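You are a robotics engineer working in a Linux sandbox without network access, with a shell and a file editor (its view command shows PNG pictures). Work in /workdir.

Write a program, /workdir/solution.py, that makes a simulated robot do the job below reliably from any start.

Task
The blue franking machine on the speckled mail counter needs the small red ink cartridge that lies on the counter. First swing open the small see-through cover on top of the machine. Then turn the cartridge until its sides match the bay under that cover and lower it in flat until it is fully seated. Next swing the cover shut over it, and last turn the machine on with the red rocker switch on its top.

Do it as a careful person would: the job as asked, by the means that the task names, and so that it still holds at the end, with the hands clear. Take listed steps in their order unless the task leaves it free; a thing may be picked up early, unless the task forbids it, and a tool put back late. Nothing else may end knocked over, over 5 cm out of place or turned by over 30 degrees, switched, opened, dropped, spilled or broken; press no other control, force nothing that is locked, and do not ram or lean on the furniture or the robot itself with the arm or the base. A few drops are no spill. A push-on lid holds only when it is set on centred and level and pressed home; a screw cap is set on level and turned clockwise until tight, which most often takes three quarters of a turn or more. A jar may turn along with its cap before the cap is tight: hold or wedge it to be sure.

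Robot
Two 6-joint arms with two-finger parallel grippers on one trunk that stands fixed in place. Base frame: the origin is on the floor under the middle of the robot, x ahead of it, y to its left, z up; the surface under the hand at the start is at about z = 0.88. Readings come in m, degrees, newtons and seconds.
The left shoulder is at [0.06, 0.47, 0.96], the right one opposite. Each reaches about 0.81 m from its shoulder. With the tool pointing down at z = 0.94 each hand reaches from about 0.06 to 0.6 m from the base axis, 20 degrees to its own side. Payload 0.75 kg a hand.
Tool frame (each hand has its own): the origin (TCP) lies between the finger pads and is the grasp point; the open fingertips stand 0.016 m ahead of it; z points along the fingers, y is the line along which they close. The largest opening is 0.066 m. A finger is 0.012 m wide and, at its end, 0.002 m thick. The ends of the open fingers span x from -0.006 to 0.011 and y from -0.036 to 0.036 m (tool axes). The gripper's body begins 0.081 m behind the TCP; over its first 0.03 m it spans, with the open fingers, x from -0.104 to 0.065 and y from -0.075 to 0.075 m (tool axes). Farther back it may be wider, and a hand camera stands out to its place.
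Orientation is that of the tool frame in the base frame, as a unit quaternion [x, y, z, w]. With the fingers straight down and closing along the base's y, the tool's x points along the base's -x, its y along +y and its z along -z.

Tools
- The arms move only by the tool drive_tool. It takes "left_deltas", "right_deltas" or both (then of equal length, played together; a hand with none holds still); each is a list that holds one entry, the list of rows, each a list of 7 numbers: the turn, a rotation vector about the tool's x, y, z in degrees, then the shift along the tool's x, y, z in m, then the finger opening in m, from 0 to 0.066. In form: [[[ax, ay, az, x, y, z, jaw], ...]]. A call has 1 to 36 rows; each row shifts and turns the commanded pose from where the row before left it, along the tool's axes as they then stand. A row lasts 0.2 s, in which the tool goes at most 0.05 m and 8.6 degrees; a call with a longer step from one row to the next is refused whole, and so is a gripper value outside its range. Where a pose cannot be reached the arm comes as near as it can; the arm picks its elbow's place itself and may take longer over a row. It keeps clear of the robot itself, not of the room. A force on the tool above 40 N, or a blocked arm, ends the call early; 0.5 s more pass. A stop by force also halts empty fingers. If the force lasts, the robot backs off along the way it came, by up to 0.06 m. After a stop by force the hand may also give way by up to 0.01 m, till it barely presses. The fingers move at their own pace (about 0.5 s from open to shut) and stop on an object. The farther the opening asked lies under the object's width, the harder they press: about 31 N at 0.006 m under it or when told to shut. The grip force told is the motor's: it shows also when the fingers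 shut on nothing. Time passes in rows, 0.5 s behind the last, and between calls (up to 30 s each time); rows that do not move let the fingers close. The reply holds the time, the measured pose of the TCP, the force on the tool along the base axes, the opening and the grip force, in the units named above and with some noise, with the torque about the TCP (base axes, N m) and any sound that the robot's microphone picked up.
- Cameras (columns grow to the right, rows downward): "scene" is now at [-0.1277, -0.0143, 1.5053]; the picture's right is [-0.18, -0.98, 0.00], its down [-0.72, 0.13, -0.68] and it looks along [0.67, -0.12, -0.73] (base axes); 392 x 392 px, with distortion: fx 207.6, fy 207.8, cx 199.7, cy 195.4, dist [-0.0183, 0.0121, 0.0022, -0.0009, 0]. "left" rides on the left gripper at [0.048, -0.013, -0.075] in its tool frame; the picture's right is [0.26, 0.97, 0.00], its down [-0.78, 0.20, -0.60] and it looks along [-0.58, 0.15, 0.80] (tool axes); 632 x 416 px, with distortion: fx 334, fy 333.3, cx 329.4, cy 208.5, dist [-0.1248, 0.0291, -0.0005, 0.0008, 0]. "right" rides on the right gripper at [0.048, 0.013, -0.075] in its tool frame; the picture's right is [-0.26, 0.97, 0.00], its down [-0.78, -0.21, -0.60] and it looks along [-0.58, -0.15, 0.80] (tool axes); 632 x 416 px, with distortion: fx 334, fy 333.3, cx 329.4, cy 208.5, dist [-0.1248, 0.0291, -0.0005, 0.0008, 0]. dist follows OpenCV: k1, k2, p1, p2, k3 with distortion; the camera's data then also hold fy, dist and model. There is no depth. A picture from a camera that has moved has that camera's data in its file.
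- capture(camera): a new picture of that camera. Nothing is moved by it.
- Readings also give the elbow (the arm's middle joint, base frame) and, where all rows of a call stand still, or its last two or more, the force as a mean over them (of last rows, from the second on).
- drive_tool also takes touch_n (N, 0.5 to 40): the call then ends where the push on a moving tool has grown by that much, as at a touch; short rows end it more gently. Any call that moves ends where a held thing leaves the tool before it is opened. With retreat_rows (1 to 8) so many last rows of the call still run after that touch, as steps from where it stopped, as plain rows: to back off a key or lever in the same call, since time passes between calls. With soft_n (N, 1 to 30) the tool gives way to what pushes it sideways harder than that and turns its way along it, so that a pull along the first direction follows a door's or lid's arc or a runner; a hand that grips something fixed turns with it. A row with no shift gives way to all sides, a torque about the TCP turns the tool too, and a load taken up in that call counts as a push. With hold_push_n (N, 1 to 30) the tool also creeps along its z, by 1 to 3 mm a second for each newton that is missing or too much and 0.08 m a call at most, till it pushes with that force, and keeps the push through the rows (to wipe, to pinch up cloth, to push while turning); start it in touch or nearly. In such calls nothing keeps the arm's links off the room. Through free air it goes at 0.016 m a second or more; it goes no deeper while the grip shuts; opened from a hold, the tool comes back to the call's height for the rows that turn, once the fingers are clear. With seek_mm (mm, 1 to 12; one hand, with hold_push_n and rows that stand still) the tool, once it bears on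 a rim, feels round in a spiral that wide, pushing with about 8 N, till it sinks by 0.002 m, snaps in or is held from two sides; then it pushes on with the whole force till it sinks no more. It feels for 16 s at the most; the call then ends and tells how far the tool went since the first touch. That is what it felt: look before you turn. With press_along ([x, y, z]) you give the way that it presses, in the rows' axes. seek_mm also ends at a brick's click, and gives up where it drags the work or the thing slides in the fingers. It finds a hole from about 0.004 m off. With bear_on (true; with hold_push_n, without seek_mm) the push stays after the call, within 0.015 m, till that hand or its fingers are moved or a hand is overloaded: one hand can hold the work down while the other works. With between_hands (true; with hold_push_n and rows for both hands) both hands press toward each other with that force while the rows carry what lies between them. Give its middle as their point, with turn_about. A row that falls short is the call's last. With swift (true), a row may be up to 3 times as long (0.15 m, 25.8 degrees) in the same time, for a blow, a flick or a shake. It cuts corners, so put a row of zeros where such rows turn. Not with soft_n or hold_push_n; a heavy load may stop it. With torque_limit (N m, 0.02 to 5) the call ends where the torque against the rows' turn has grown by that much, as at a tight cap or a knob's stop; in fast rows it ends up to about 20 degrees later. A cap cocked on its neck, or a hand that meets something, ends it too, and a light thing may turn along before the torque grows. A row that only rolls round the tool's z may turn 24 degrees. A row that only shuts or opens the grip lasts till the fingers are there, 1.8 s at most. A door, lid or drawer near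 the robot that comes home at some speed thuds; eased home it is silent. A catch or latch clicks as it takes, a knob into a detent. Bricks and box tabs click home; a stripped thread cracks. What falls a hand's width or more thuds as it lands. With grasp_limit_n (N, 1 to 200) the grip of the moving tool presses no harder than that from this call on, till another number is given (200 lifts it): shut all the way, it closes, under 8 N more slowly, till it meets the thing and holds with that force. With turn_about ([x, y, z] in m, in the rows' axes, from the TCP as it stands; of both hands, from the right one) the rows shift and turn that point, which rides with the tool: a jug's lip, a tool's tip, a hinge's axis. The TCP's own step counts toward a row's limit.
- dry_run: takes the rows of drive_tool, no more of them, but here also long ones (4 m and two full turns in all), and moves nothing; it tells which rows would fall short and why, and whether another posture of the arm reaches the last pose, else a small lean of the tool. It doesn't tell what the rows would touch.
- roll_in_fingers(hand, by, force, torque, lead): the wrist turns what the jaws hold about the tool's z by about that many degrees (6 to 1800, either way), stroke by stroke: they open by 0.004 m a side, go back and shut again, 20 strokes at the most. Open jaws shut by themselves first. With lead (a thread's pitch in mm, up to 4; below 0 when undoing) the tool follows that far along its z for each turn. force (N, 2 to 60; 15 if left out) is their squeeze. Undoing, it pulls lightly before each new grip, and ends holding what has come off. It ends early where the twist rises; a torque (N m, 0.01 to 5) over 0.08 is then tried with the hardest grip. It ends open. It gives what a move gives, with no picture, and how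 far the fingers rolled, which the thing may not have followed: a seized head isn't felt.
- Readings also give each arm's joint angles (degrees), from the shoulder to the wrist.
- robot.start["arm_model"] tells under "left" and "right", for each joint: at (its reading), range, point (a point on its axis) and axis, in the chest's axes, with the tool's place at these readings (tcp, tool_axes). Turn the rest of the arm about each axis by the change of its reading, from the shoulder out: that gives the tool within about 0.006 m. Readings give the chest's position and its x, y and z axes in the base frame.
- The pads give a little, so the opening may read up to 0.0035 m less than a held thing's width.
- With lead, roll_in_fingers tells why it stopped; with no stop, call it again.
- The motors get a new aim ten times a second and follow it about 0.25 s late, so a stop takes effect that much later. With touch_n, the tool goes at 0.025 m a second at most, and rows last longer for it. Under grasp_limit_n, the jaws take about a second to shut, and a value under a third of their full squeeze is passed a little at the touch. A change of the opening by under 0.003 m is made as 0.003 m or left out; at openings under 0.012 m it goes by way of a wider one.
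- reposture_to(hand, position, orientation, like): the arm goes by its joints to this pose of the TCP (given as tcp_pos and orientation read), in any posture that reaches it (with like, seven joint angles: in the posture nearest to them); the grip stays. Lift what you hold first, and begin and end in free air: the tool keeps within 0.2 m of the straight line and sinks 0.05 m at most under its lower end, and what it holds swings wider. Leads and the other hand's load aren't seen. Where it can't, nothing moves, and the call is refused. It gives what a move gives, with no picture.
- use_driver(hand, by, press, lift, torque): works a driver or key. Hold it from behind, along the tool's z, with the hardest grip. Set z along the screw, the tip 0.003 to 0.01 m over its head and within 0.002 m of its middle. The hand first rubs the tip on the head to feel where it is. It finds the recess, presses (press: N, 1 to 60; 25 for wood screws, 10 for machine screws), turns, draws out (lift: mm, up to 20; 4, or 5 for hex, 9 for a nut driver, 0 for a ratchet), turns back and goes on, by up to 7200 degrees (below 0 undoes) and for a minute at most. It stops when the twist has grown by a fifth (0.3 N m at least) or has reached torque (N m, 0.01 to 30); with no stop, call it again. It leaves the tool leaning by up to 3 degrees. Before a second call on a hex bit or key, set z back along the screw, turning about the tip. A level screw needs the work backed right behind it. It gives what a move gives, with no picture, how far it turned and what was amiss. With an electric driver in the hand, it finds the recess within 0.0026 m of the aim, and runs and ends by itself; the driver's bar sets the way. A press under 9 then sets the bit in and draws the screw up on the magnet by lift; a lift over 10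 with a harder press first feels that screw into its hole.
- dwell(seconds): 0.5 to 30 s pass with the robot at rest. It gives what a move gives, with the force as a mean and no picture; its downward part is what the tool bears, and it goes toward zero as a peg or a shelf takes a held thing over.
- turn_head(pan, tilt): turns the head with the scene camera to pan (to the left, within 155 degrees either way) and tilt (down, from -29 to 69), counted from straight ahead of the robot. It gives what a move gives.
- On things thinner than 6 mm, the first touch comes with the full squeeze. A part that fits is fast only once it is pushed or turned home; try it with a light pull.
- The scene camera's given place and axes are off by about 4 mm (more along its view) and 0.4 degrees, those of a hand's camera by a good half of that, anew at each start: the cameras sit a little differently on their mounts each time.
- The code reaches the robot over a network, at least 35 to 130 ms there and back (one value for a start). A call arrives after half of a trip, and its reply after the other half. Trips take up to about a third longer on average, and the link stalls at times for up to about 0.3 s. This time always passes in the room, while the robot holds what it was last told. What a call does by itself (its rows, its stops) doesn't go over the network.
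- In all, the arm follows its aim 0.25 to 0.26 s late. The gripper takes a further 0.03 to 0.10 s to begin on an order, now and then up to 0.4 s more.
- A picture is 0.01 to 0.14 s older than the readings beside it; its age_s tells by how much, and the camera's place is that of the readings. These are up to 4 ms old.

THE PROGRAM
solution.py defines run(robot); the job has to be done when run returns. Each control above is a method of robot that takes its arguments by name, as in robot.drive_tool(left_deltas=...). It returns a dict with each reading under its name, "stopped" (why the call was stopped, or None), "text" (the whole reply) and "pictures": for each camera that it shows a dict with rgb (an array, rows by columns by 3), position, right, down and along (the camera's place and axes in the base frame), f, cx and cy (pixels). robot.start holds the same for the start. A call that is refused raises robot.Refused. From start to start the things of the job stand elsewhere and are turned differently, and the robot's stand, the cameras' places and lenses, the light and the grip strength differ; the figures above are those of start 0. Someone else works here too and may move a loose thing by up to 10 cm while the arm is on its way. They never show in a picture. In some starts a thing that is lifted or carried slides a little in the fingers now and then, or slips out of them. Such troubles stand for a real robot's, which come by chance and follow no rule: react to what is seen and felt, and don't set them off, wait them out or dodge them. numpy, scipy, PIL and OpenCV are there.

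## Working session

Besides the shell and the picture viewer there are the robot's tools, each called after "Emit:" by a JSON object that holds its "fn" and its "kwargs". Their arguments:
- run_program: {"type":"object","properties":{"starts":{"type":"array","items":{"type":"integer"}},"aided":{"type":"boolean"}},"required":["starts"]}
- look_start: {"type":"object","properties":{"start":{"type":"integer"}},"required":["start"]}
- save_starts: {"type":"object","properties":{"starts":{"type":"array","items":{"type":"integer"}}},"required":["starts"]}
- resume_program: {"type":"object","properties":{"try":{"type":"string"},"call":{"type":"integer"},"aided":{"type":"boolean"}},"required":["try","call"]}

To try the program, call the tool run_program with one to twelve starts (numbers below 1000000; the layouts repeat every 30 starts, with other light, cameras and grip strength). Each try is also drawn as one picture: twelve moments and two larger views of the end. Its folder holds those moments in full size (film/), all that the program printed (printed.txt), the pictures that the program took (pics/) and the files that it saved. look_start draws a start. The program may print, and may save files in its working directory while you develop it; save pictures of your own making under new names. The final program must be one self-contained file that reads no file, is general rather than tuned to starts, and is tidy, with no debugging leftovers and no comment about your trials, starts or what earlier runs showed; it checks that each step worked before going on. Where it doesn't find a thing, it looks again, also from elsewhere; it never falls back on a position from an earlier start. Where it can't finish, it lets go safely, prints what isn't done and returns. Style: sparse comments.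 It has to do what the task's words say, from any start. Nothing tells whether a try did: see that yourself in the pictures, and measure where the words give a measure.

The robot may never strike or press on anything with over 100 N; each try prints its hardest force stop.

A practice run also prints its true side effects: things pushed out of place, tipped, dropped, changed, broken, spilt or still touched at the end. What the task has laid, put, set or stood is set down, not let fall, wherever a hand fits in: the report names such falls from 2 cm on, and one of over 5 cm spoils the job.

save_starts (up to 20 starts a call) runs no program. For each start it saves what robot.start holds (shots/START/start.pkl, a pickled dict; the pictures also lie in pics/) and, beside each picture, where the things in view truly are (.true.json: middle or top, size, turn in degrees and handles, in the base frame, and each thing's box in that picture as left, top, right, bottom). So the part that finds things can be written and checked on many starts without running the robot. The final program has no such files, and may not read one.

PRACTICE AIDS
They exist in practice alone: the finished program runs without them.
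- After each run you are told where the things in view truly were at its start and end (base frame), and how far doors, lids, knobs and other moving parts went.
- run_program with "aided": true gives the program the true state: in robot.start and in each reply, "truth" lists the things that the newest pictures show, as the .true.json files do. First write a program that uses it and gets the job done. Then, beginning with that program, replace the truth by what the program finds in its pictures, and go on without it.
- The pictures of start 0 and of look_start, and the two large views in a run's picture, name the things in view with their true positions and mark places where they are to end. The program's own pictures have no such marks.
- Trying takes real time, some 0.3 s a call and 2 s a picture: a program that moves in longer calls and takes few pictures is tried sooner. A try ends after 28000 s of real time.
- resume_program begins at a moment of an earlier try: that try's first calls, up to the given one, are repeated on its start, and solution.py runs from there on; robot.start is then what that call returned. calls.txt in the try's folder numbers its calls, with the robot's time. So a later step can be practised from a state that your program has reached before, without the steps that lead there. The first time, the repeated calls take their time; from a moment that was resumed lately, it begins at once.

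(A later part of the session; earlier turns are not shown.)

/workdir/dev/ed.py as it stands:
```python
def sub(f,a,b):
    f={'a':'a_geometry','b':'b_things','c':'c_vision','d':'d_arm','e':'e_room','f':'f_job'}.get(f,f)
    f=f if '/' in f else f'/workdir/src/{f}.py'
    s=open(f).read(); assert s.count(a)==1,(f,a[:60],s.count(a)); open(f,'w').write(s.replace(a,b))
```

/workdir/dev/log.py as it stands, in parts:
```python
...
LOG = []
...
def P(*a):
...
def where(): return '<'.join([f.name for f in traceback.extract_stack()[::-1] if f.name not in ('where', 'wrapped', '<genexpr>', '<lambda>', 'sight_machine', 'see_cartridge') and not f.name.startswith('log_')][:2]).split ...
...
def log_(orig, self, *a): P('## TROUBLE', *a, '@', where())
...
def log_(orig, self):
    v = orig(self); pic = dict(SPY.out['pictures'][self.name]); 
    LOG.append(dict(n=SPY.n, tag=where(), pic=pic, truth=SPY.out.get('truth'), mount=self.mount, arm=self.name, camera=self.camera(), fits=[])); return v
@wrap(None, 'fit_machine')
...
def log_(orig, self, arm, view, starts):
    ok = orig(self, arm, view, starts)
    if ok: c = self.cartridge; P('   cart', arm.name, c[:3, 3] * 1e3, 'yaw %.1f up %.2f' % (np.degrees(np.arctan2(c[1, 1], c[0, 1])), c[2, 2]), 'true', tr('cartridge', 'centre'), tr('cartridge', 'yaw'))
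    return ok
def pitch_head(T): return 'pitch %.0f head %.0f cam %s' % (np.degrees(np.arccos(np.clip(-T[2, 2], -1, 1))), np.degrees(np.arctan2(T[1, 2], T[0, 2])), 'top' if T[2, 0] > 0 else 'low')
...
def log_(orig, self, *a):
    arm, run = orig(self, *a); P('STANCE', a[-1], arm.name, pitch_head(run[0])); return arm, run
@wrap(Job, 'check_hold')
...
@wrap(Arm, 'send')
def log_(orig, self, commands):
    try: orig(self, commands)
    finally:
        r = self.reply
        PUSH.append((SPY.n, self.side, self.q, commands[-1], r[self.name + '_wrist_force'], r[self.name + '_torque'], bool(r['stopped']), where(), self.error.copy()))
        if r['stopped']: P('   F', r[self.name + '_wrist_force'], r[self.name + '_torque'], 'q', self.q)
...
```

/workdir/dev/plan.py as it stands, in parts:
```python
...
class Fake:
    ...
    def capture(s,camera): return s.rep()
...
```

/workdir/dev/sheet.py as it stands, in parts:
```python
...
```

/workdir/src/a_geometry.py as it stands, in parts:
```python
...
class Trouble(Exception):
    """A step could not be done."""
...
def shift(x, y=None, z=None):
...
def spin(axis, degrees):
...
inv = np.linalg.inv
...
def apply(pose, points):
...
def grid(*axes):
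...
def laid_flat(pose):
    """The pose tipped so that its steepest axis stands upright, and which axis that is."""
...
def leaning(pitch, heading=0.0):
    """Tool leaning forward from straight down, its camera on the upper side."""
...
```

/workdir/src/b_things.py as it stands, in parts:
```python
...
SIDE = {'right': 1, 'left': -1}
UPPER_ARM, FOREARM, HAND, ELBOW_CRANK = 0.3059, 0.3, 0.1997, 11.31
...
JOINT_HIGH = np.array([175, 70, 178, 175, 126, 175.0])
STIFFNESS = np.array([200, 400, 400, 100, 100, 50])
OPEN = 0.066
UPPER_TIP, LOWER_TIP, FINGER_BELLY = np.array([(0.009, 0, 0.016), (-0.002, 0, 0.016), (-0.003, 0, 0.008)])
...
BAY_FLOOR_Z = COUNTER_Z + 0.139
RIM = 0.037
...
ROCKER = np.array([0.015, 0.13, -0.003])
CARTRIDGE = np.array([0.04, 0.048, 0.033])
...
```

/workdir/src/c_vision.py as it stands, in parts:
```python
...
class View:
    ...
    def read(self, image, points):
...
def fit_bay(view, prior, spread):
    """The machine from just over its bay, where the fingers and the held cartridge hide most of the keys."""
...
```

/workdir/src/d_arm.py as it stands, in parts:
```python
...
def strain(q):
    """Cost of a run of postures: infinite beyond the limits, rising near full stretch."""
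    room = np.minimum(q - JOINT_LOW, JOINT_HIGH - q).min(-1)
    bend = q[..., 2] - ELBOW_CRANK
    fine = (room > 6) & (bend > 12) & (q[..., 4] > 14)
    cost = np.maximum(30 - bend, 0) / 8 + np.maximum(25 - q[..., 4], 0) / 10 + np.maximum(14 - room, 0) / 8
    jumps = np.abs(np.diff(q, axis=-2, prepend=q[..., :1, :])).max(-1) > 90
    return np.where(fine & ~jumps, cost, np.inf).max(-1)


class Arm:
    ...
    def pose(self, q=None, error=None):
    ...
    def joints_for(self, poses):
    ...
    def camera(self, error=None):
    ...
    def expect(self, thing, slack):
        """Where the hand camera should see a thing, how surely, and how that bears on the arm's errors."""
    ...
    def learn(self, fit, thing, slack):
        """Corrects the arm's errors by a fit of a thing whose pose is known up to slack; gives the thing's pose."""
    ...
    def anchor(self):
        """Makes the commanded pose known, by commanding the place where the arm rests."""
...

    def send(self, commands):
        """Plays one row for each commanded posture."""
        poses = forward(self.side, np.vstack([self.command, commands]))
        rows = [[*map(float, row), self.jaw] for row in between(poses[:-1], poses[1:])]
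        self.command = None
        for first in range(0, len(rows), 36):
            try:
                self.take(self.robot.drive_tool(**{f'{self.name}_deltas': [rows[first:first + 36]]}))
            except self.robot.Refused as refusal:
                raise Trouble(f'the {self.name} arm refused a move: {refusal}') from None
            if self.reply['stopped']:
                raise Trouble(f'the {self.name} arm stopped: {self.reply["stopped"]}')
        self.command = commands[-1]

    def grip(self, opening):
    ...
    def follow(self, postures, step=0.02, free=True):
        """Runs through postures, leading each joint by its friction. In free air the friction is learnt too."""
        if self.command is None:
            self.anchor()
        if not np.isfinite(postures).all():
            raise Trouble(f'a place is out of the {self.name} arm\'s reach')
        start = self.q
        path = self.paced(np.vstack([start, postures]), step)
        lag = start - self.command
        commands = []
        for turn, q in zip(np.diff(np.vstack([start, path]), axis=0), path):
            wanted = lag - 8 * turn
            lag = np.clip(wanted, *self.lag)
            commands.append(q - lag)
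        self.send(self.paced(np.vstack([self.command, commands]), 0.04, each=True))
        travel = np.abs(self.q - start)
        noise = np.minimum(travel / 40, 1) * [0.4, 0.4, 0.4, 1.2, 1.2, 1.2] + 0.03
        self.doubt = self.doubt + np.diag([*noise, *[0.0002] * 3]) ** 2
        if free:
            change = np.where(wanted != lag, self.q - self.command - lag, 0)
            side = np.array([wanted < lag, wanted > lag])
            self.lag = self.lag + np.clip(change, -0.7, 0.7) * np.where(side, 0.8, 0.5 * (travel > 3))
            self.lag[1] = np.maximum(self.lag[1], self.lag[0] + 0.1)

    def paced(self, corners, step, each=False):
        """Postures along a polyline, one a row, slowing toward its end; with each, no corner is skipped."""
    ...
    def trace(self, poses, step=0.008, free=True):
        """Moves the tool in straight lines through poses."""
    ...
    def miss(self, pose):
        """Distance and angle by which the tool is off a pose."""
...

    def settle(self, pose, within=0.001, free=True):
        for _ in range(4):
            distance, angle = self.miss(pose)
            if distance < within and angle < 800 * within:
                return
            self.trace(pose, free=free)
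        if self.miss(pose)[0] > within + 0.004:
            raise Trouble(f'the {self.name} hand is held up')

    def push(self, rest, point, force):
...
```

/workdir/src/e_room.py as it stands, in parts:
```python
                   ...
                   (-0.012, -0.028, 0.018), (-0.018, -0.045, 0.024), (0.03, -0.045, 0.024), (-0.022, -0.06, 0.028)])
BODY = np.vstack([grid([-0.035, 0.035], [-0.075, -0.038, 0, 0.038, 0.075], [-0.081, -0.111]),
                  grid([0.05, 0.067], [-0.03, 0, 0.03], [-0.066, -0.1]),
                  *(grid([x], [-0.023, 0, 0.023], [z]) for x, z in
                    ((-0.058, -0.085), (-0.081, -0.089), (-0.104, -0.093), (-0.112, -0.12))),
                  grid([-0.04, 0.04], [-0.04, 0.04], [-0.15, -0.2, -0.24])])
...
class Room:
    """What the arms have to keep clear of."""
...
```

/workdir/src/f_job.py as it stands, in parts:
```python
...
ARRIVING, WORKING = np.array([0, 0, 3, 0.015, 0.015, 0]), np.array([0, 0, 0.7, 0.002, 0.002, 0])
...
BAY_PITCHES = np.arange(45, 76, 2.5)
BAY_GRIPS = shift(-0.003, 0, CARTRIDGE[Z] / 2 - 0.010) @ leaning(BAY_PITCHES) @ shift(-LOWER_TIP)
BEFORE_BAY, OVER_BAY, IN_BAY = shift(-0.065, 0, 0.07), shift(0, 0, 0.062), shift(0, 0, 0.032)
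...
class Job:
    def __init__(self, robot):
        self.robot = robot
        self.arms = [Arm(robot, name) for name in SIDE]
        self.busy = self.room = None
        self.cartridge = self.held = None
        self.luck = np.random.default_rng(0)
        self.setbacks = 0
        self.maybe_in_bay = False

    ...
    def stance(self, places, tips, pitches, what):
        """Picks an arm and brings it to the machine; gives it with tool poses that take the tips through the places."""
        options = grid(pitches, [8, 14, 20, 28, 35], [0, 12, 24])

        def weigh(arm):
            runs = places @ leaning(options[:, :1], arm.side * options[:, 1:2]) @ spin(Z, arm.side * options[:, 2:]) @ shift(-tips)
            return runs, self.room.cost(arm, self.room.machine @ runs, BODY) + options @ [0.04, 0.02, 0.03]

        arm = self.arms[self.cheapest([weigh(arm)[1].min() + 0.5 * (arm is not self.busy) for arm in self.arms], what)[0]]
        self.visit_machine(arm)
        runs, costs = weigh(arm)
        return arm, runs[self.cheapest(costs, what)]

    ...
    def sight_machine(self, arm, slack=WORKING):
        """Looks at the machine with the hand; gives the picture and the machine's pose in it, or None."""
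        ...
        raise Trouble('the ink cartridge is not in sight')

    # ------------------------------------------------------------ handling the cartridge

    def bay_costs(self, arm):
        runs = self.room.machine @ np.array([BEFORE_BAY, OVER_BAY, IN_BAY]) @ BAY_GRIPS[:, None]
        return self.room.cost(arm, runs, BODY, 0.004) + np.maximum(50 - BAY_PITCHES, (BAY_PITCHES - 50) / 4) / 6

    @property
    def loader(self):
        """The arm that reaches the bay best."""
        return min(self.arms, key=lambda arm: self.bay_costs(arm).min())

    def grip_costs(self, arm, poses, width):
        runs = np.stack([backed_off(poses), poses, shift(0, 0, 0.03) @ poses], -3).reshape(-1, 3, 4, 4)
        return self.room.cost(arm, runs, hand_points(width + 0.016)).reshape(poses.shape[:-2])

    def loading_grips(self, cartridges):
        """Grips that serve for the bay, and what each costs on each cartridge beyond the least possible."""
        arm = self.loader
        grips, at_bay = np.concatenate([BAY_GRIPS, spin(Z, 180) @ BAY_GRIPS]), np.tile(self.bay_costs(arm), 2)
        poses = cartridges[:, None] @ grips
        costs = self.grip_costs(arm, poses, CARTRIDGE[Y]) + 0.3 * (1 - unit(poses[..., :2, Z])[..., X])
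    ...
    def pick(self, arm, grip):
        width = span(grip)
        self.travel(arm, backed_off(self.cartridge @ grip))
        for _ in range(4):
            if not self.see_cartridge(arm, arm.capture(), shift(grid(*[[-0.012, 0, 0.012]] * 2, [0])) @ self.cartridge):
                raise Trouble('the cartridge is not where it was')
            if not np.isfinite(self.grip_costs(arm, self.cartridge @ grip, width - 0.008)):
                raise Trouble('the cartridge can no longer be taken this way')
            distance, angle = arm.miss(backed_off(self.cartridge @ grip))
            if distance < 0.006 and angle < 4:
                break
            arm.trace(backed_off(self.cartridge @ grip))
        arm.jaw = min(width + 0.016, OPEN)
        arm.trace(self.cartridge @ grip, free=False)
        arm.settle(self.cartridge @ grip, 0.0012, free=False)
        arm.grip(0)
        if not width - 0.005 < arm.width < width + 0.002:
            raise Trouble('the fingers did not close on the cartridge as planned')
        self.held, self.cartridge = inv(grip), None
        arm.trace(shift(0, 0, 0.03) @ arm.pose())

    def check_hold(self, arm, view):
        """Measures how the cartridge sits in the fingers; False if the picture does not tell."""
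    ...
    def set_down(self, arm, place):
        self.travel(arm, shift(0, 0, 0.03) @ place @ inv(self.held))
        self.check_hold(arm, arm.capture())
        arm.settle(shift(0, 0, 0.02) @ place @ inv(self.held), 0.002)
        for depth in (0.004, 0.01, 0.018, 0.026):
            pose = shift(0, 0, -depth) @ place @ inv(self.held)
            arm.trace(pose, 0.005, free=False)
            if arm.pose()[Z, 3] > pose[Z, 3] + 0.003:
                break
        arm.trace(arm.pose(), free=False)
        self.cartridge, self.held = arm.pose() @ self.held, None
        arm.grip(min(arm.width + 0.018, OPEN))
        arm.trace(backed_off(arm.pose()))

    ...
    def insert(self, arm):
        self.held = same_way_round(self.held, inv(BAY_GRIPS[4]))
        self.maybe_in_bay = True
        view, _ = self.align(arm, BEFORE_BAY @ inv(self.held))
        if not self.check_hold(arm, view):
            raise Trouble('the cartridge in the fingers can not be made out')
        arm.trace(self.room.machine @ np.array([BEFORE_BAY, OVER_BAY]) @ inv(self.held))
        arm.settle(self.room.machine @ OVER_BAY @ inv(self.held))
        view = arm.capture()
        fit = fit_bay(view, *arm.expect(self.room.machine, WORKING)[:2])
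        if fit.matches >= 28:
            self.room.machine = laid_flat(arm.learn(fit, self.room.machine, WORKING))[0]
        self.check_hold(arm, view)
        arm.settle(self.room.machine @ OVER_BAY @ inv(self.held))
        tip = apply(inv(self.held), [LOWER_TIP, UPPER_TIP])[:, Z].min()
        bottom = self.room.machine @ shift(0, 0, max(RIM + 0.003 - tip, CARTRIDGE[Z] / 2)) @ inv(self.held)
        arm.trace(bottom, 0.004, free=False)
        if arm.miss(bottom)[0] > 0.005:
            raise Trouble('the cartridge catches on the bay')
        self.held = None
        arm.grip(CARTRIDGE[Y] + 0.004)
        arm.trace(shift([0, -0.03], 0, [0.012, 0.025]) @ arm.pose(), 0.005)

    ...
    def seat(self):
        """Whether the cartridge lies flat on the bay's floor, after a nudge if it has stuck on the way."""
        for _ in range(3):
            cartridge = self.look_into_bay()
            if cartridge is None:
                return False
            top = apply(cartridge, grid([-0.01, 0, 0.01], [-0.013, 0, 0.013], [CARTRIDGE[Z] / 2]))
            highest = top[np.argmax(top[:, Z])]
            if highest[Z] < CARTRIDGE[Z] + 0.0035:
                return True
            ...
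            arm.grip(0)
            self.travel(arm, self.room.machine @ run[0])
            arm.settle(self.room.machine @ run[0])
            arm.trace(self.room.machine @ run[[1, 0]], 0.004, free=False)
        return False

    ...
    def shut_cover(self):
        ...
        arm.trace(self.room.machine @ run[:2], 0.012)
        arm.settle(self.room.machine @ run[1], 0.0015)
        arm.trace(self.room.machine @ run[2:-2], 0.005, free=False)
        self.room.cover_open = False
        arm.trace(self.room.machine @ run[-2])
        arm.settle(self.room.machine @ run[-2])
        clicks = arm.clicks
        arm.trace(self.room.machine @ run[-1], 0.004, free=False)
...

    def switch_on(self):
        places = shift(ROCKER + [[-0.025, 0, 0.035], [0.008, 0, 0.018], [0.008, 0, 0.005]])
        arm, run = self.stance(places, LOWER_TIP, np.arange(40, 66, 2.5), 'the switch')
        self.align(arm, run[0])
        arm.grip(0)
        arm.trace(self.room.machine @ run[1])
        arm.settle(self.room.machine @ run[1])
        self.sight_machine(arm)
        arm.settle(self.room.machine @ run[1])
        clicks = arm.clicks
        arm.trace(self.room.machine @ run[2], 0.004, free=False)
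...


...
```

```bash
cd /workdir/dev; python3 - <<'P'
from ed import sub
sub('d','''    cost = np.maximum(30 - bend, 0) / 8 +''','''    cost = np.maximum(STRETCHED - bend, 0) / 12 +''')
sub('b','''STIFFNESS =''','''# under this bend of the elbow the joints follow badly, and their friction reads as a large force
STRETCHED = 45
STIFFNESS =''')
sub('d','''    def send(self, commands):
        """Plays one row for each commanded posture."""
''','''    @property
    def stretched(self):
        return self.q[2] - ELBOW_CRANK < STRETCHED

    def send(self, commands, resumes=2):
        """Plays one row for each commanded posture."""
''')
sub('d','''            if self.reply['stopped']:
                raise Trouble(f'the {self.name} arm stopped: {self.reply["stopped"]}')
        self.command = commands[-1]
''','''            stop = self.reply['stopped']
            if stop and 'force' in stop and self.stretched and resumes:
                self.anchor()
                rest = commands[np.argmin(np.linalg.norm(commands - self.command, axis=1)):]
                return self.send(self.paced(np.vstack([self.command, rest]), 0.015, each=True), resumes - 1)
            if stop:
                raise Trouble(f'the {self.name} arm {stop}')
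        self.command = commands[-1]
''')
sub('d','''        if free:
            change''','''        if free and not self.stretched:
            change''')
sub('d','''    def settle(self, pose, within=0.001, free=True):
        for _ in range(4):
            distance, angle = self.miss(pose)
            if distance < within and angle < 800 * within:
                return
            self.trace(pose, free=free)
        if self.miss(pose)[0] > within + 0.004:
            raise Trouble(f'the {self.name} hand is held up')
''','''    def offset(self, pose):
        return (self.pose() - pose)[:3, 3]

    def settle(self, pose, across=0.001, upright=0.001, free=True):
        """Closes in on a pose; where the friction isn't learnt, by aiming beyond it."""
        within, aim = np.array([across, across, upright]), pose
        for _ in range(5):
            if (np.abs(self.offset(pose)) < within).all() and self.miss(pose)[1] < 1:
                return
            self.trace(aim, free=free)
            if self.stretched or not free:
                aim = shift(-0.7 * np.clip(self.offset(pose), -0.004, 0.004)) @ aim
        if (np.abs(self.offset(pose)) > within + 0.004).any():
            raise Trouble(f'the {self.name} hand is held up')

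    def lower(self, pose):
        """Goes down to a pose till it is there or bears on something; gives the height that is left."""
        aim = pose
        for _ in range(4):
            self.trace(aim, 0.004, free=False)
            left = self.offset(pose)[Z]
            if left < 0.002 or self.reply[f'{self.name}_wrist_force'][Z] > 13:
                break
            aim = shift(0, 0, -min(0.8 * left, 0.006)) @ aim
        return left
''')
sub('e','''grid([-0.035, 0.035], [-0.075, -0.038, 0, 0.038, 0.075], [-0.081, -0.111]),''','''grid([-0.035, -0.012, 0.012, 0.035], np.linspace(-0.075, 0.075, 7), [-0.07]),
                  grid([-0.035, 0.035], [-0.075, -0.038, 0.038, 0.075], [-0.111]),''')
sub('f','''        arm.trace(self.cartridge @ grip, free=False)
        arm.settle(self.cartridge @ grip, 0.0012, free=False)
''','''        arm.settle(self.cartridge @ grip, 0.0015, 0.0015, free=False)
''')
sub('f','''        arm.settle(shift(0, 0, 0.02) @ place @ inv(self.held), 0.002)
''','''        arm.settle(shift(0, 0, 0.02) @ place @ inv(self.held), 0.003, 0.005)
''')
s=open('/workdir/src/f_job.py').read()
a=s.index("        arm.trace(self.room.machine @ np.array([BEFORE_BAY, OVER_BAY]) @ inv(self.held))")
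b=s.index("        self.held = None\n        arm.grip(CARTRIDGE[Y] + 0.004)")
s=s[:a]+'''        arm.trace(self.room.machine @ np.array([BEFORE_BAY, shift(0, 0, 0.004) @ OVER_BAY]) @ inv(self.held))
        for _ in range(3):
            view = arm.capture()
            fit = fit_bay(view, *arm.expect(self.room.machine, WORKING)[:2])
            if fit.matches >= 28:
                self.room.machine = laid_flat(arm.learn(fit, self.room.machine, WORKING))[0]
            self.check_hold(arm, view)
            arm.settle(self.room.machine @ OVER_BAY @ inv(self.held), 0.001, 0.005)
            tip = apply(inv(self.held), [LOWER_TIP, UPPER_TIP])[:, Z].min()
            if arm.lower(self.room.machine @ shift(0, 0, max(RIM + 0.0025 - tip, CARTRIDGE[Z] / 2)) @ inv(self.held)) < 0.005:
                break
            arm.trace(self.room.machine @ OVER_BAY @ inv(self.held), free=False)
        else:
            raise Trouble('the cartridge catches on the bay')
'''+s[b:]
open('/workdir/src/f_job.py','w').write(s)
sub('f','''            arm.settle(self.room.machine @ run[0])
''','''            arm.settle(self.room.machine @ run[0], 0.002, 0.005)
''')
sub('f','''        arm.settle(self.room.machine @ run[1], 0.0015)
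''','''        arm.settle(self.room.machine @ run[1], 0.002, 0.003)
''')
sub('f','''        arm.trace(self.room.machine @ run[-2])
        arm.settle(self.room.machine @ run[-2])
''','''        arm.settle(self.room.machine @ run[-2], 0.0015, 0.005)
''')
sub('f','''[0.008, 0, 0.018], [0.008, 0, 0.005]''','''[0.008, 0, 0.024], [0.008, 0, 0.005]''')
sub('f','''        arm.trace(self.room.machine @ run[1])
        arm.settle(self.room.machine @ run[1])
        self.sight_machine(arm)
        arm.settle(self.room.machine @ run[1])
''','''        arm.settle(self.room.machine @ run[1], 0.0012, 0.005)
''')
sub('f','''[8, 14, 20, 28, 35], [0, 12, 24])''','''[8, 14, 20, 28, 35, 45], [-45, -30, -15, 0, 15, 30, 45])''')
sub('f','''options @ [0.04, 0.02, 0.03]''','''np.abs(options) @ [0.04, 0.02, 0.03]''')
sub('f','''np.arange(40, 66, 2.5), 'the switch')''','''np.arange(40, 71, 2.5), 'the switch')''')
sub('/workdir/dev/log.py','''camera=self.camera(), fits=[])''','''camera=self.camera(), fits=[], q=self.q, error=self.error, doubt=self.doubt, width=self.width)''')
sub('/workdir/dev/log.py','''    ok = orig(self, arm, view, starts)
''','''    LOG[-1].update(machine=self.room.machine, before=self.cartridge, starts=starts if len(starts) < 20 else None)
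    ok = orig(self, arm, view, starts)
''')
sub('/workdir/dev/log.py','''    arm, run = orig(self, *a); P('STANCE', a[-1], arm.name, pitch_head(run[0]))''','''    arm, run = orig(self, *a); P('STANCE', a[-1], arm.name, pitch_head(run[0]), 'roll %.0f' % np.degrees(np.arcsin(run[0][2, 1] / np.hypot(*run[0][2, :2]))), 'bend %.0f' % (arm.joints_for(self.room.machine @ run)[:, 2].min() - 11.3))''')
sub('/workdir/dev/log.py','''def log_(orig, self, commands):
    try: orig(self, commands)''','''def log_(orig, self, commands, *a):
    try: orig(self, commands, *a)''')
P
cat > t15.py <<'P'
from show import *
import time
class A(Arm):
    def __init__(s,name): s.name=name; s.side=SIDE[name]; s.error=np.zeros(9)
J=Job.__new__(Job); J.arms=[A(n) for n in SIDE]; J.busy=None; J.setbacks=0; J.luck=np.random.default_rng(0); J.visit_machine=lambda arm:None
class Stop(Exception): pass
def stance(*a):
    arm,run=Job.stance(J,*a); T=run[0]; W=J.room.machine@run
    print('  %-10s %-5s p%.0f h%.0f r%.0f bend %.0f gap %.0f'%(a[-1],arm.name,np.degrees(np.arccos(-T[2,2])),np.degrees(np.arctan2(T[1,2],T[0,2])),np.degrees(np.arcsin(T[2,1]/np.hypot(*T[2,:2]))),arm.joints_for(W)[:,2].min()-11.3,J.room.distance(apply(W,BODY)).min()*1e3),end='|'); raise Stop
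J.stance=stance
for x,y in [(.606,-.23),(.556,-.18),(.556,-.08),(.556,.02),(.556,-.28),(.606,-.03),(.606,-.28),(.556,-.23),(.656,-.28),(.656,-.23)]:
    J.room=Room(shift(x,y,BAY_FLOOR_Z)); print(x,y,end=' ')
    J.room.cover_open=True; a=J.loader; c=J.bay_costs(a); k=np.argmin(c); print(a.name,'bay p',BAY_PITCHES[k],'bend',np.round(a.joints_for(J.room.machine@np.array([OVER_BAY,IN_BAY])@BAY_GRIPS[k])[:,2]-11.3),'gap %.0f'%(J.room.distance(apply(J.room.machine@IN_BAY@BAY_GRIPS[k],BODY)).min()*1e3))
    for f,o in ((J.open_cover,0),(J.look_into_bay,1),(J.shut_cover,1),(J.switch_on,0)):
        J.room.cover_open=o
        try: f()
        except Stop: pass
        except Trouble as t: print(t,end='|')
    print()
P
python3 t15.py
```

```text
0.606 -0.23 right bay p 50.0 bend [61. 66.] gap 63
  the cover  right p70 h8 r0 bend 75 gap 24|  the bay    right p60 h8 r0 bend 83 gap 68|  the cover  right p55 h8 r0 bend 47 gap 62|  the switch right p50 h8 r0 bend 35 gap 16|
0.556 -0.18 right bay p 50.0 bend [64. 69.] gap 63
  the cover  right p70 h8 r0 bend 79 gap 24|  the bay    right p60 h8 r0 bend 85 gap 68|  the cover  right p50 h8 r0 bend 46 gap 63|  the switch left  p63 h-35 r0 bend 35 gap 23|
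0.556 -0.08 right bay p 57.5 bend [47. 52.] gap 47
  the cover  right p70 h8 r0 bend 58 gap 24|  the bay    right p60 h8 r0 bend 65 gap 68|  the cover  right p65 h14 r0 bend 45 gap 38|  the switch left  p50 h-20 r0 bend 45 gap 35|
0.556 0.02 left bay p 67.5 bend [35. 41.] gap 21
  the cover  left  p70 h-14 r0 bend 45 gap 20|  the bay    left  p60 h-8 r0 bend 47 gap 68|  the cover  left  p70 h-20 r0 bend 36 gap 22|  the switch left  p40 h-8 r0 bend 51 gap 40|
0.556 -0.28 right bay p 50.0 bend [80. 85.] gap 63
  the cover  right p70 h8 r0 bend 92 gap 24|  the bay    right p60 h8 r0 bend 99 gap 68|  the cover  right p45 h8 r0 bend 56 gap 63|  the switch right p40 h8 r-15 bend 51 gap 21|
0.606 -0.03 right bay p 67.5 bend [19. 28.] gap 21
  the cover  right p70 h14 r0 bend 31 gap 20|  the bay    right p60 h20 r0 bend 47 gap 61|  the cover  right p70 h28 r0 bend 22 gap 22|  the switch left  p52 h-20 r0 bend 46 gap 32|
0.606 -0.28 right bay p 50.0 bend [68. 73.] gap 63
  the cover  right p70 h8 r0 bend 81 gap 24|  the bay    right p60 h8 r0 bend 89 gap 68|  the cover  right p55 h8 r0 bend 55 gap 62|  the switch right p45 h8 r0 bend 42 gap 19|
0.556 -0.23 right bay p 50.0 bend [73. 78.] gap 63
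  the cover  right p70 h8 r0 bend 86 gap 24|  the bay    right p60 h8 r0 bend 93 gap 68|  the cover  right p45 h8 r0 bend 49 gap 63|  the switch right p45 h8 r0 bend 45 gap 19|
0.656 -0.28 right bay p 50.0 bend [54. 60.] gap 63
  the cover  right p70 h8 r0 bend 68 gap 24|  the bay    right p60 h8 r0 bend 78 gap 68|  the cover  right p60 h8 r0 bend 44 gap 54|  the switch right p52 h8 r0 bend 34 gap 14|
0.656 -0.23 right bay p 50.0 bend [45. 51.] gap 63
  the cover  right p70 h8 r0 bend 62 gap 24|  the bay    right p60 h8 r0 bend 72 gap 68|  the cover  right p65 h8 r0 bend 43 gap 42|  the switch right p52 h14 r0 bend 16 gap 8|
```

```bash
cd /workdir/dev; cat > t16.py <<'P'
from show import *
class A(Arm):
    def __init__(s,name): s.name=name; s.side=SIDE[name]; s.error=np.zeros(9)
for x,y in [(.656,-.23),(.656,-.28),(.606,-.23)]:
    room=Room(shift(x,y,BAY_FLOOR_Z)); arm=A('right'); print(x,y)
    for roll in range(-180,180,20):
        o=grid(np.arange(40,81,2.5),np.arange(-10,61,5),[roll])
        places=shift(ROCKER+[[0.008,0,0.024],[0.008,0,0.003]])
        runs=room.machine@places@leaning(o[:,:1],o[:,1:2])@spin(Z,o[:,2:])@shift(-LOWER_TIP)
        q=arm.joints_for(runs); ok=np.isfinite(strain(q)); gap=room.distance(apply(runs,BODY)).min((1,2))
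        b=np.where(ok&(gap>0.012),q[...,2].min(1)-11.3,0); k=np.argmax(b)
        if b[k]>25: print('  ',o[k],'bend %.0f gap %.0f'%(b[k],gap[k]*1e3),np.round(q[k,1,3:]))
P
python3 t16.py
```

```text
0.656 -0.23
0.656 -0.28
   [  47.5   10.  -180. ] bend 26 gap 13 [-21.  51.  29.]
   [  47.5   15.  -100. ] bend 28 gap 14 [-16.  48. 102.]
   [ 47.5  15.  -60. ] bend 27 gap 13 [-16.  49. 142.]
   [ 50.  20. -40.] bend 35 gap 15 [-11.  41. 155.]
   [ 52.5   5.  -20. ] bend 31 gap 12 [ -32.   47. -158.]
   [52.5  5.   0. ] bend 31 gap 13 [ -32.   47. -138.]
   [52.5  5.  20. ] bend 31 gap 13 [ -32.   47. -118.]
   [47.5 10.  80. ] bend 25 gap 12 [-21.  51. -71.]
   [ 47.5  10.  100. ] bend 26 gap 12 [-21.  51. -51.]
   [ 47.5  10.  120. ] bend 26 gap 13 [-21.  51. -31.]
   [ 47.5  10.  140. ] bend 26 gap 12 [-21.  51. -11.]
   [ 45.  20. 160.] bend 25 gap 13 [-8. 51. -8.]
0.606 -0.23
   [  47.5   10.  -180. ] bend 34 gap 13 [-28.  51.  39.]
   [  47.5    5.  -160. ] bend 28 gap 13 [-31.  56.  65.]
   [  47.5    5.  -140. ] bend 28 gap 15 [-31.  57.  85.]
   [  45.   15. -120.] bend 31 gap 16 [-21.  52.  90.]
   [  45.   30. -100.] bend 37 gap 12 [-4. 46. 86.]
   [ 47.5  10.  -80. ] bend 32 gap 13 [-28.  52. 139.]
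   [ 47.5  15.  -60. ] bend 35 gap 13 [-23.  48. 152.]
   [ 50.  20. -40.] bend 42 gap 15 [-20.  41. 167.]
   [ 47.5  30.  -20. ] bend 40 gap 12 [ -4.  42. 166.]
   [50. 10.  0.] bend 36 gap 12 [ -31.   48. -138.]
   [52.5  5.  20. ] bend 37 gap 13 [ -38.   50. -109.]
   [47.5  5.  40. ] bend 27 gap 15 [-31.  57. -96.]
   [47.5 10.  60. ] bend 33 gap 13 [-27.  52. -81.]
   [47.5 10.  80. ] bend 33 gap 12 [-28.  52. -61.]
   [ 47.5  10.  100. ] bend 33 gap 12 [-28.  52. -41.]
   [ 47.5  10.  120. ] bend 34 gap 13 [-28.  51. -21.]
   [ 47.5  10.  140. ] bend 34 gap 12 [-28.  51.  -1.]
   [ 45.  20. 160.] bend 35 gap 13 [-16.  49.   2.]
```

```bash
cd /workdir/dev; cat > t16.py <<'P'
from show import *
np.set_printoptions(precision=1,suppress=True,linewidth=200)
class A(Arm):
    def __init__(s,name): s.name=name; s.side=SIDE[name]; s.error=np.zeros(9)
for x,y in [(.656,-.23)]:
    room=Room(shift(x,y,BAY_FLOOR_Z)); arm=A('right'); print(x,y)
    for roll in range(-60,61,10):
        o=grid(np.arange(40,71,1),np.arange(0,45,2),[roll])
        places=shift(ROCKER+[[0.008,0,0.024],[0.008,0,0.005]])
        runs=room.machine@places@leaning(o[:,:1],o[:,1:2])@spin(Z,o[:,2:])@shift(-LOWER_TIP)
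        q=arm.joints_for(runs); ok=np.isfinite(strain(q)); d=room.distance(apply(runs,BODY)).min(1); gap=d.min(1)
        for g in (0.008,0.012):
            b=np.where(ok&(gap>g),q[...,2].min(1)-11.3,0); k=np.argmax(b)
            if b[k]>0: print('  ',o[k],'bend %.0f gap %.0f'%(b[k],gap[k]*1e3),np.round(q[k,1,3:]),[(BODY[i]*1e3,round(d[k,i]*1e3)) for i in np.argsort(d[k])[:3]])
P
python3 t16.py
```

```text
0.656 -0.23
   [ 50.  20. -60.] bend 13 gap 9 [-14.  51. 138.] [(array([-104.,   23.,  -93.]), 9), (array([-35., -75., -70.]), 9), (array([-81.,  23., -89.]), 14)]
   [ 52.  22. -50.] bend 22 gap 8 [-13.  45. 147.] [(array([-35., -75., -70.]), 8), (array([-81.,  23., -89.]), 9), (array([-104.,  -23.,  -93.]), 13)]
   [ 50.  20. -50.] bend 12 gap 12 [-14.  51. 148.] [(array([-81.,  23., -89.]), 12), (array([-35., -75., -70.]), 12), (array([-104.,   23.,  -93.]), 18)]
   [ 54.  18. -40.] bend 25 gap 8 [-20.  43. 165.] [(array([-104.,  -23.,  -93.]), 8), (array([-35., -75., -70.]), 9), (array([-104.,    0.,  -93.]), 14)]
   [ 52.  18. -40.] bend 19 gap 13 [-18.  47. 163.] [(array([-104.,  -23.,  -93.]), 13), (array([-35., -75., -70.]), 13), (array([-104.,    0.,  -93.]), 18)]
   [ 52.  24. -30.] bend 23 gap 8 [-10.  44. 163.] [(array([-104.,  -23.,  -93.]), 8), (array([-104.,    0.,  -93.]), 11), (array([-104.,   23.,  -93.]), 14)]
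   [ 51.  20. -30.] bend 17 gap 13 [-15.  48. 169.] [(array([-104.,  -23.,  -93.]), 13), (array([-104.,    0.,  -93.]), 16), (array([-104.,   23.,  -93.]), 19)]
   [ 51.  30. -20.] bend 21 gap 8 [ -1.  45. 162.] [(array([-104.,   23.,  -93.]), 8), (array([-104.,    0.,  -93.]), 8), (array([-104.,  -23.,  -93.]), 8)]
   [ 50.  26. -20.] bend 16 gap 12 [ -7.  48. 168.] [(array([-35.,  75., -70.]), 12), (array([-104.,  -23.,  -93.]), 13), (array([-35.,  50., -70.]), 13)]
   [ 54.  10. -10.] bend 16 gap 9 [ -29.   50. -154.] [(array([-35.,  75., -70.]), 9), (array([-104.,  -23.,  -93.]), 10), (array([-104.,    0.,  -93.]), 11)]
   [54. 12.  0.] bend 19 gap 9 [ -27.   48. -146.] [(array([-12.,  75., -70.]), 9), (array([-104.,   23.,  -93.]), 9), (array([-104.,    0.,  -93.]), 11)]
   [54. 14. 10.] bend 22 gap 8 [ -25.   46. -139.] [(array([-104.,   23.,  -93.]), 8), (array([-12.,  75., -70.]), 9), (array([-104.,    0.,  -93.]), 13)]
   [55. 10. 20.] bend 20 gap 8 [ -30.   48. -122.] [(array([-104.,   23.,  -93.]), 8), (array([-35.,  75., -70.]), 10), (array([ 12.,  75., -70.]), 11)]
   [53. 12. 30.] bend 16 gap 8 [ -26.   50. -117.] [(array([-35.,  75., -70.]), 8), (array([ 35.,  75., -70.]), 8), (array([ 12.,  75., -70.]), 13)]
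```

```bash
cd /workdir; wc -l src/*; cat src/a_geometry.py src/b_things.py
```

```text
   85 src/a_geometry.py
   67 src/b_things.py
  296 src/c_vision.py
  200 src/d_arm.py
   88 src/e_room.py
  476 src/f_job.py
 1212 total
"""Loads the ink cartridge into the franking machine and switches the machine on.

Poses are 4 x 4 matrices (or stacks of them), lengths metres, angles degrees.
The machine's frame sits on the middle of the bay's floor, x away from the robot, z up.
"""
import contextlib
import itertools

import cv2
import numpy as np
from scipy import ndimage
from scipy.spatial.transform import Rotation

X, Y, Z = 0, 1, 2


class Trouble(Exception):
    """A step could not be done."""


# ---------------------------------------------------------------- geometry

def shift(x, y=None, z=None):
    p = np.asarray(x, float) if y is None else np.stack(np.broadcast_arrays(x, y, z), -1)
    pose = np.tile(np.eye(4), p.shape[:-1] + (1, 1))
    pose[..., :3, 3] = p
    return pose


def spin(axis, degrees):
    angle = np.radians(degrees)
    i, j = (axis + 1) % 3, (axis + 2) % 3
    pose = np.tile(np.eye(4), np.shape(angle) + (1, 1))
    pose[..., i, i] = pose[..., j, j] = np.cos(angle)
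    pose[..., j, i] = np.sin(angle)
    pose[..., i, j] = -np.sin(angle)
    return pose


def placed(position, rotation):
    pose = shift(position)
    pose[..., :3, :3] = rotation.as_matrix()
    return pose


def twist(motion):
    """Pose from a rotation vector and a shift."""
    return placed(motion[..., 3:], Rotation.from_rotvec(motion[..., :3], degrees=True))


def untwist(pose):
    return np.concatenate([Rotation.from_matrix(pose[..., :3, :3]).as_rotvec(degrees=True), pose[..., :3, 3]], -1)


inv = np.linalg.inv


def between(start, end):
    return untwist(inv(start) @ end)


def apply(pose, points):
    return np.asarray(points, float) @ np.swapaxes(pose[..., :3, :3], -1, -2) + pose[..., None, :3, 3]


def unit(vectors):
    return vectors / np.linalg.norm(vectors, axis=-1, keepdims=True)


def grid(*axes):
    return np.stack(np.meshgrid(*axes, indexing='ij'), -1).reshape(-1, len(axes)).astype(float)


def laid_flat(pose):
    """The pose tipped so that its steepest axis stands upright, and which axis that is."""
    axis = np.argmax(np.abs(pose[Z, :3]))
    tip, _ = Rotation.align_vectors([[0, 0, np.sign(pose[Z, axis])]], [pose[:3, axis]])
    return placed(pose[:3, 3], tip * Rotation.from_matrix(pose[:3, :3])), axis


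def leaning(pitch, heading=0.0):
    """Tool leaning forward from straight down, its camera on the upper side."""
    return spin(Z, heading) @ spin(Y, 180 - np.asarray(pitch, float)) @ spin(Z, 180)


# ---------------------------------------------------------------- the robot and the things

SIDE = {'right': 1, 'left': -1}
UPPER_ARM, FOREARM, HAND, ELBOW_CRANK = 0.3059, 0.3, 0.1997, 11.31
JOINT_LOW = np.array([-175, -104, 2, -175, -105, -175.0])
JOINT_HIGH = np.array([175, 70, 178, 175, 126, 175.0])
# under this bend of the elbow the joints follow badly, and their friction reads as a large force
STRETCHED = 45
STIFFNESS = np.array([200, 400, 400, 100, 100, 50])
OPEN = 0.066
UPPER_TIP, LOWER_TIP, FINGER_BELLY = np.array([(0.009, 0, 0.016), (-0.002, 0, 0.016), (-0.003, 0, 0.008)])
# (x, z) outlines of the fingertips as the hand camera sees them: the nearer, the farther
FINGER_OUTLINES = (((0.0168, -0.0061), (0.0085, 0.0174), (-0.0023, 0.0178), (-0.0046, -0.009)),
                   ((0.0177, -0.0125), (0.0092, 0.0153), (-0.0011, 0.0153), (-0.0063, -0.0094)))

COUNTER_Z = 0.88
BAY_FLOOR_Z = COUNTER_Z + 0.139
RIM = 0.037
HINGE = np.array([0.0265, 0, 0.039])
ROCKER = np.array([0.015, 0.13, -0.003])
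CARTRIDGE = np.array([0.04, 0.048, 0.033])
CAP = 0.001
RESTING = np.array([*spin(X, [0, 180, 90, -90]), *spin(Y, [90, -90])])
SLOPE = spin(Y, -22.5)
# bright rectangles on the machine: pose, half length, half width
KEYPAD = [(shift(0.0125 + 0.019 * row, 0.078 + 0.02 * column, 0.001), 0.0076, 0.0076)
          for row, column in [*itertools.product((1, 0, -1), repeat=2), (-2, 0)]]
FRONT_KEYS = [(shift(-0.1124, y, -0.024) @ SLOPE, 0.01, 0.019) for y in (0.1, 0.055, 0.01, -0.04)]
DISPLAY = (shift(-0.074, 0.055, -0.0117) @ SLOPE, 0.0122, 0.0627)


def shoulder(side):
    return np.array([0.06, -0.47 * side, 0.96])


def links(side, q):
    """Frames of the elbow, the wrist and the tool."""
    q = np.moveaxis(q, -1, 0)
    elbow = (shift(shoulder(side)) @ spin(Z, side * q[0]) @ spin(Y, q[1] + ELBOW_CRANK)
             @ shift(0, 0, UPPER_ARM) @ spin(Y, q[2] - ELBOW_CRANK))
    wrist = elbow @ shift(0, 0, FOREARM) @ spin(Z, side * q[3])
    return elbow, wrist, wrist @ spin(Y, q[4]) @ spin(Z, side * q[5]) @ shift(0, 0, HAND)


def forward(side, q):
    return links(side, q)[2]


def inverse(side, pose):
    """Joint angles with the wrist bent downward; NaN where the pose is out of reach."""
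    x, y, z = np.moveaxis(pose[..., :3, 3] - HAND * pose[..., :3, Z] - shoulder(side), -1, 0)
    span = np.sqrt(x * x + y * y + z * z)
    waist, tilt = np.degrees(np.arctan2(y, x)), np.degrees(np.arctan2(np.hypot(x, y), z))
    with np.errstate(invalid='ignore'):
        upper = tilt - np.degrees(np.arccos((UPPER_ARM ** 2 + span ** 2 - FOREARM ** 2) / (2 * UPPER_ARM * span)))
        lower = tilt + np.degrees(np.arccos((FOREARM ** 2 + span ** 2 - UPPER_ARM ** 2) / (2 * FOREARM * span)))
    rest = spin(Y, -lower) @ spin(Z, -waist) @ pose
    return np.stack([side * waist, upper - ELBOW_CRANK, lower - upper + ELBOW_CRANK,
                     side * np.degrees(np.arctan2(rest[..., 1, 2], rest[..., 0, 2])),
                     np.degrees(np.arccos(np.clip(rest[..., 2, 2], -1, 1))),
                     side * np.degrees(np.arctan2(rest[..., 2, 1], -rest[..., 2, 0]))], -1)


def camera_mount(side):
    return shift(0.0477, 0.0126 * side, -0.0752) @ spin(Z, -165.16 * side) @ spin(Y, 36.62) @ spin(Z, -90)
```

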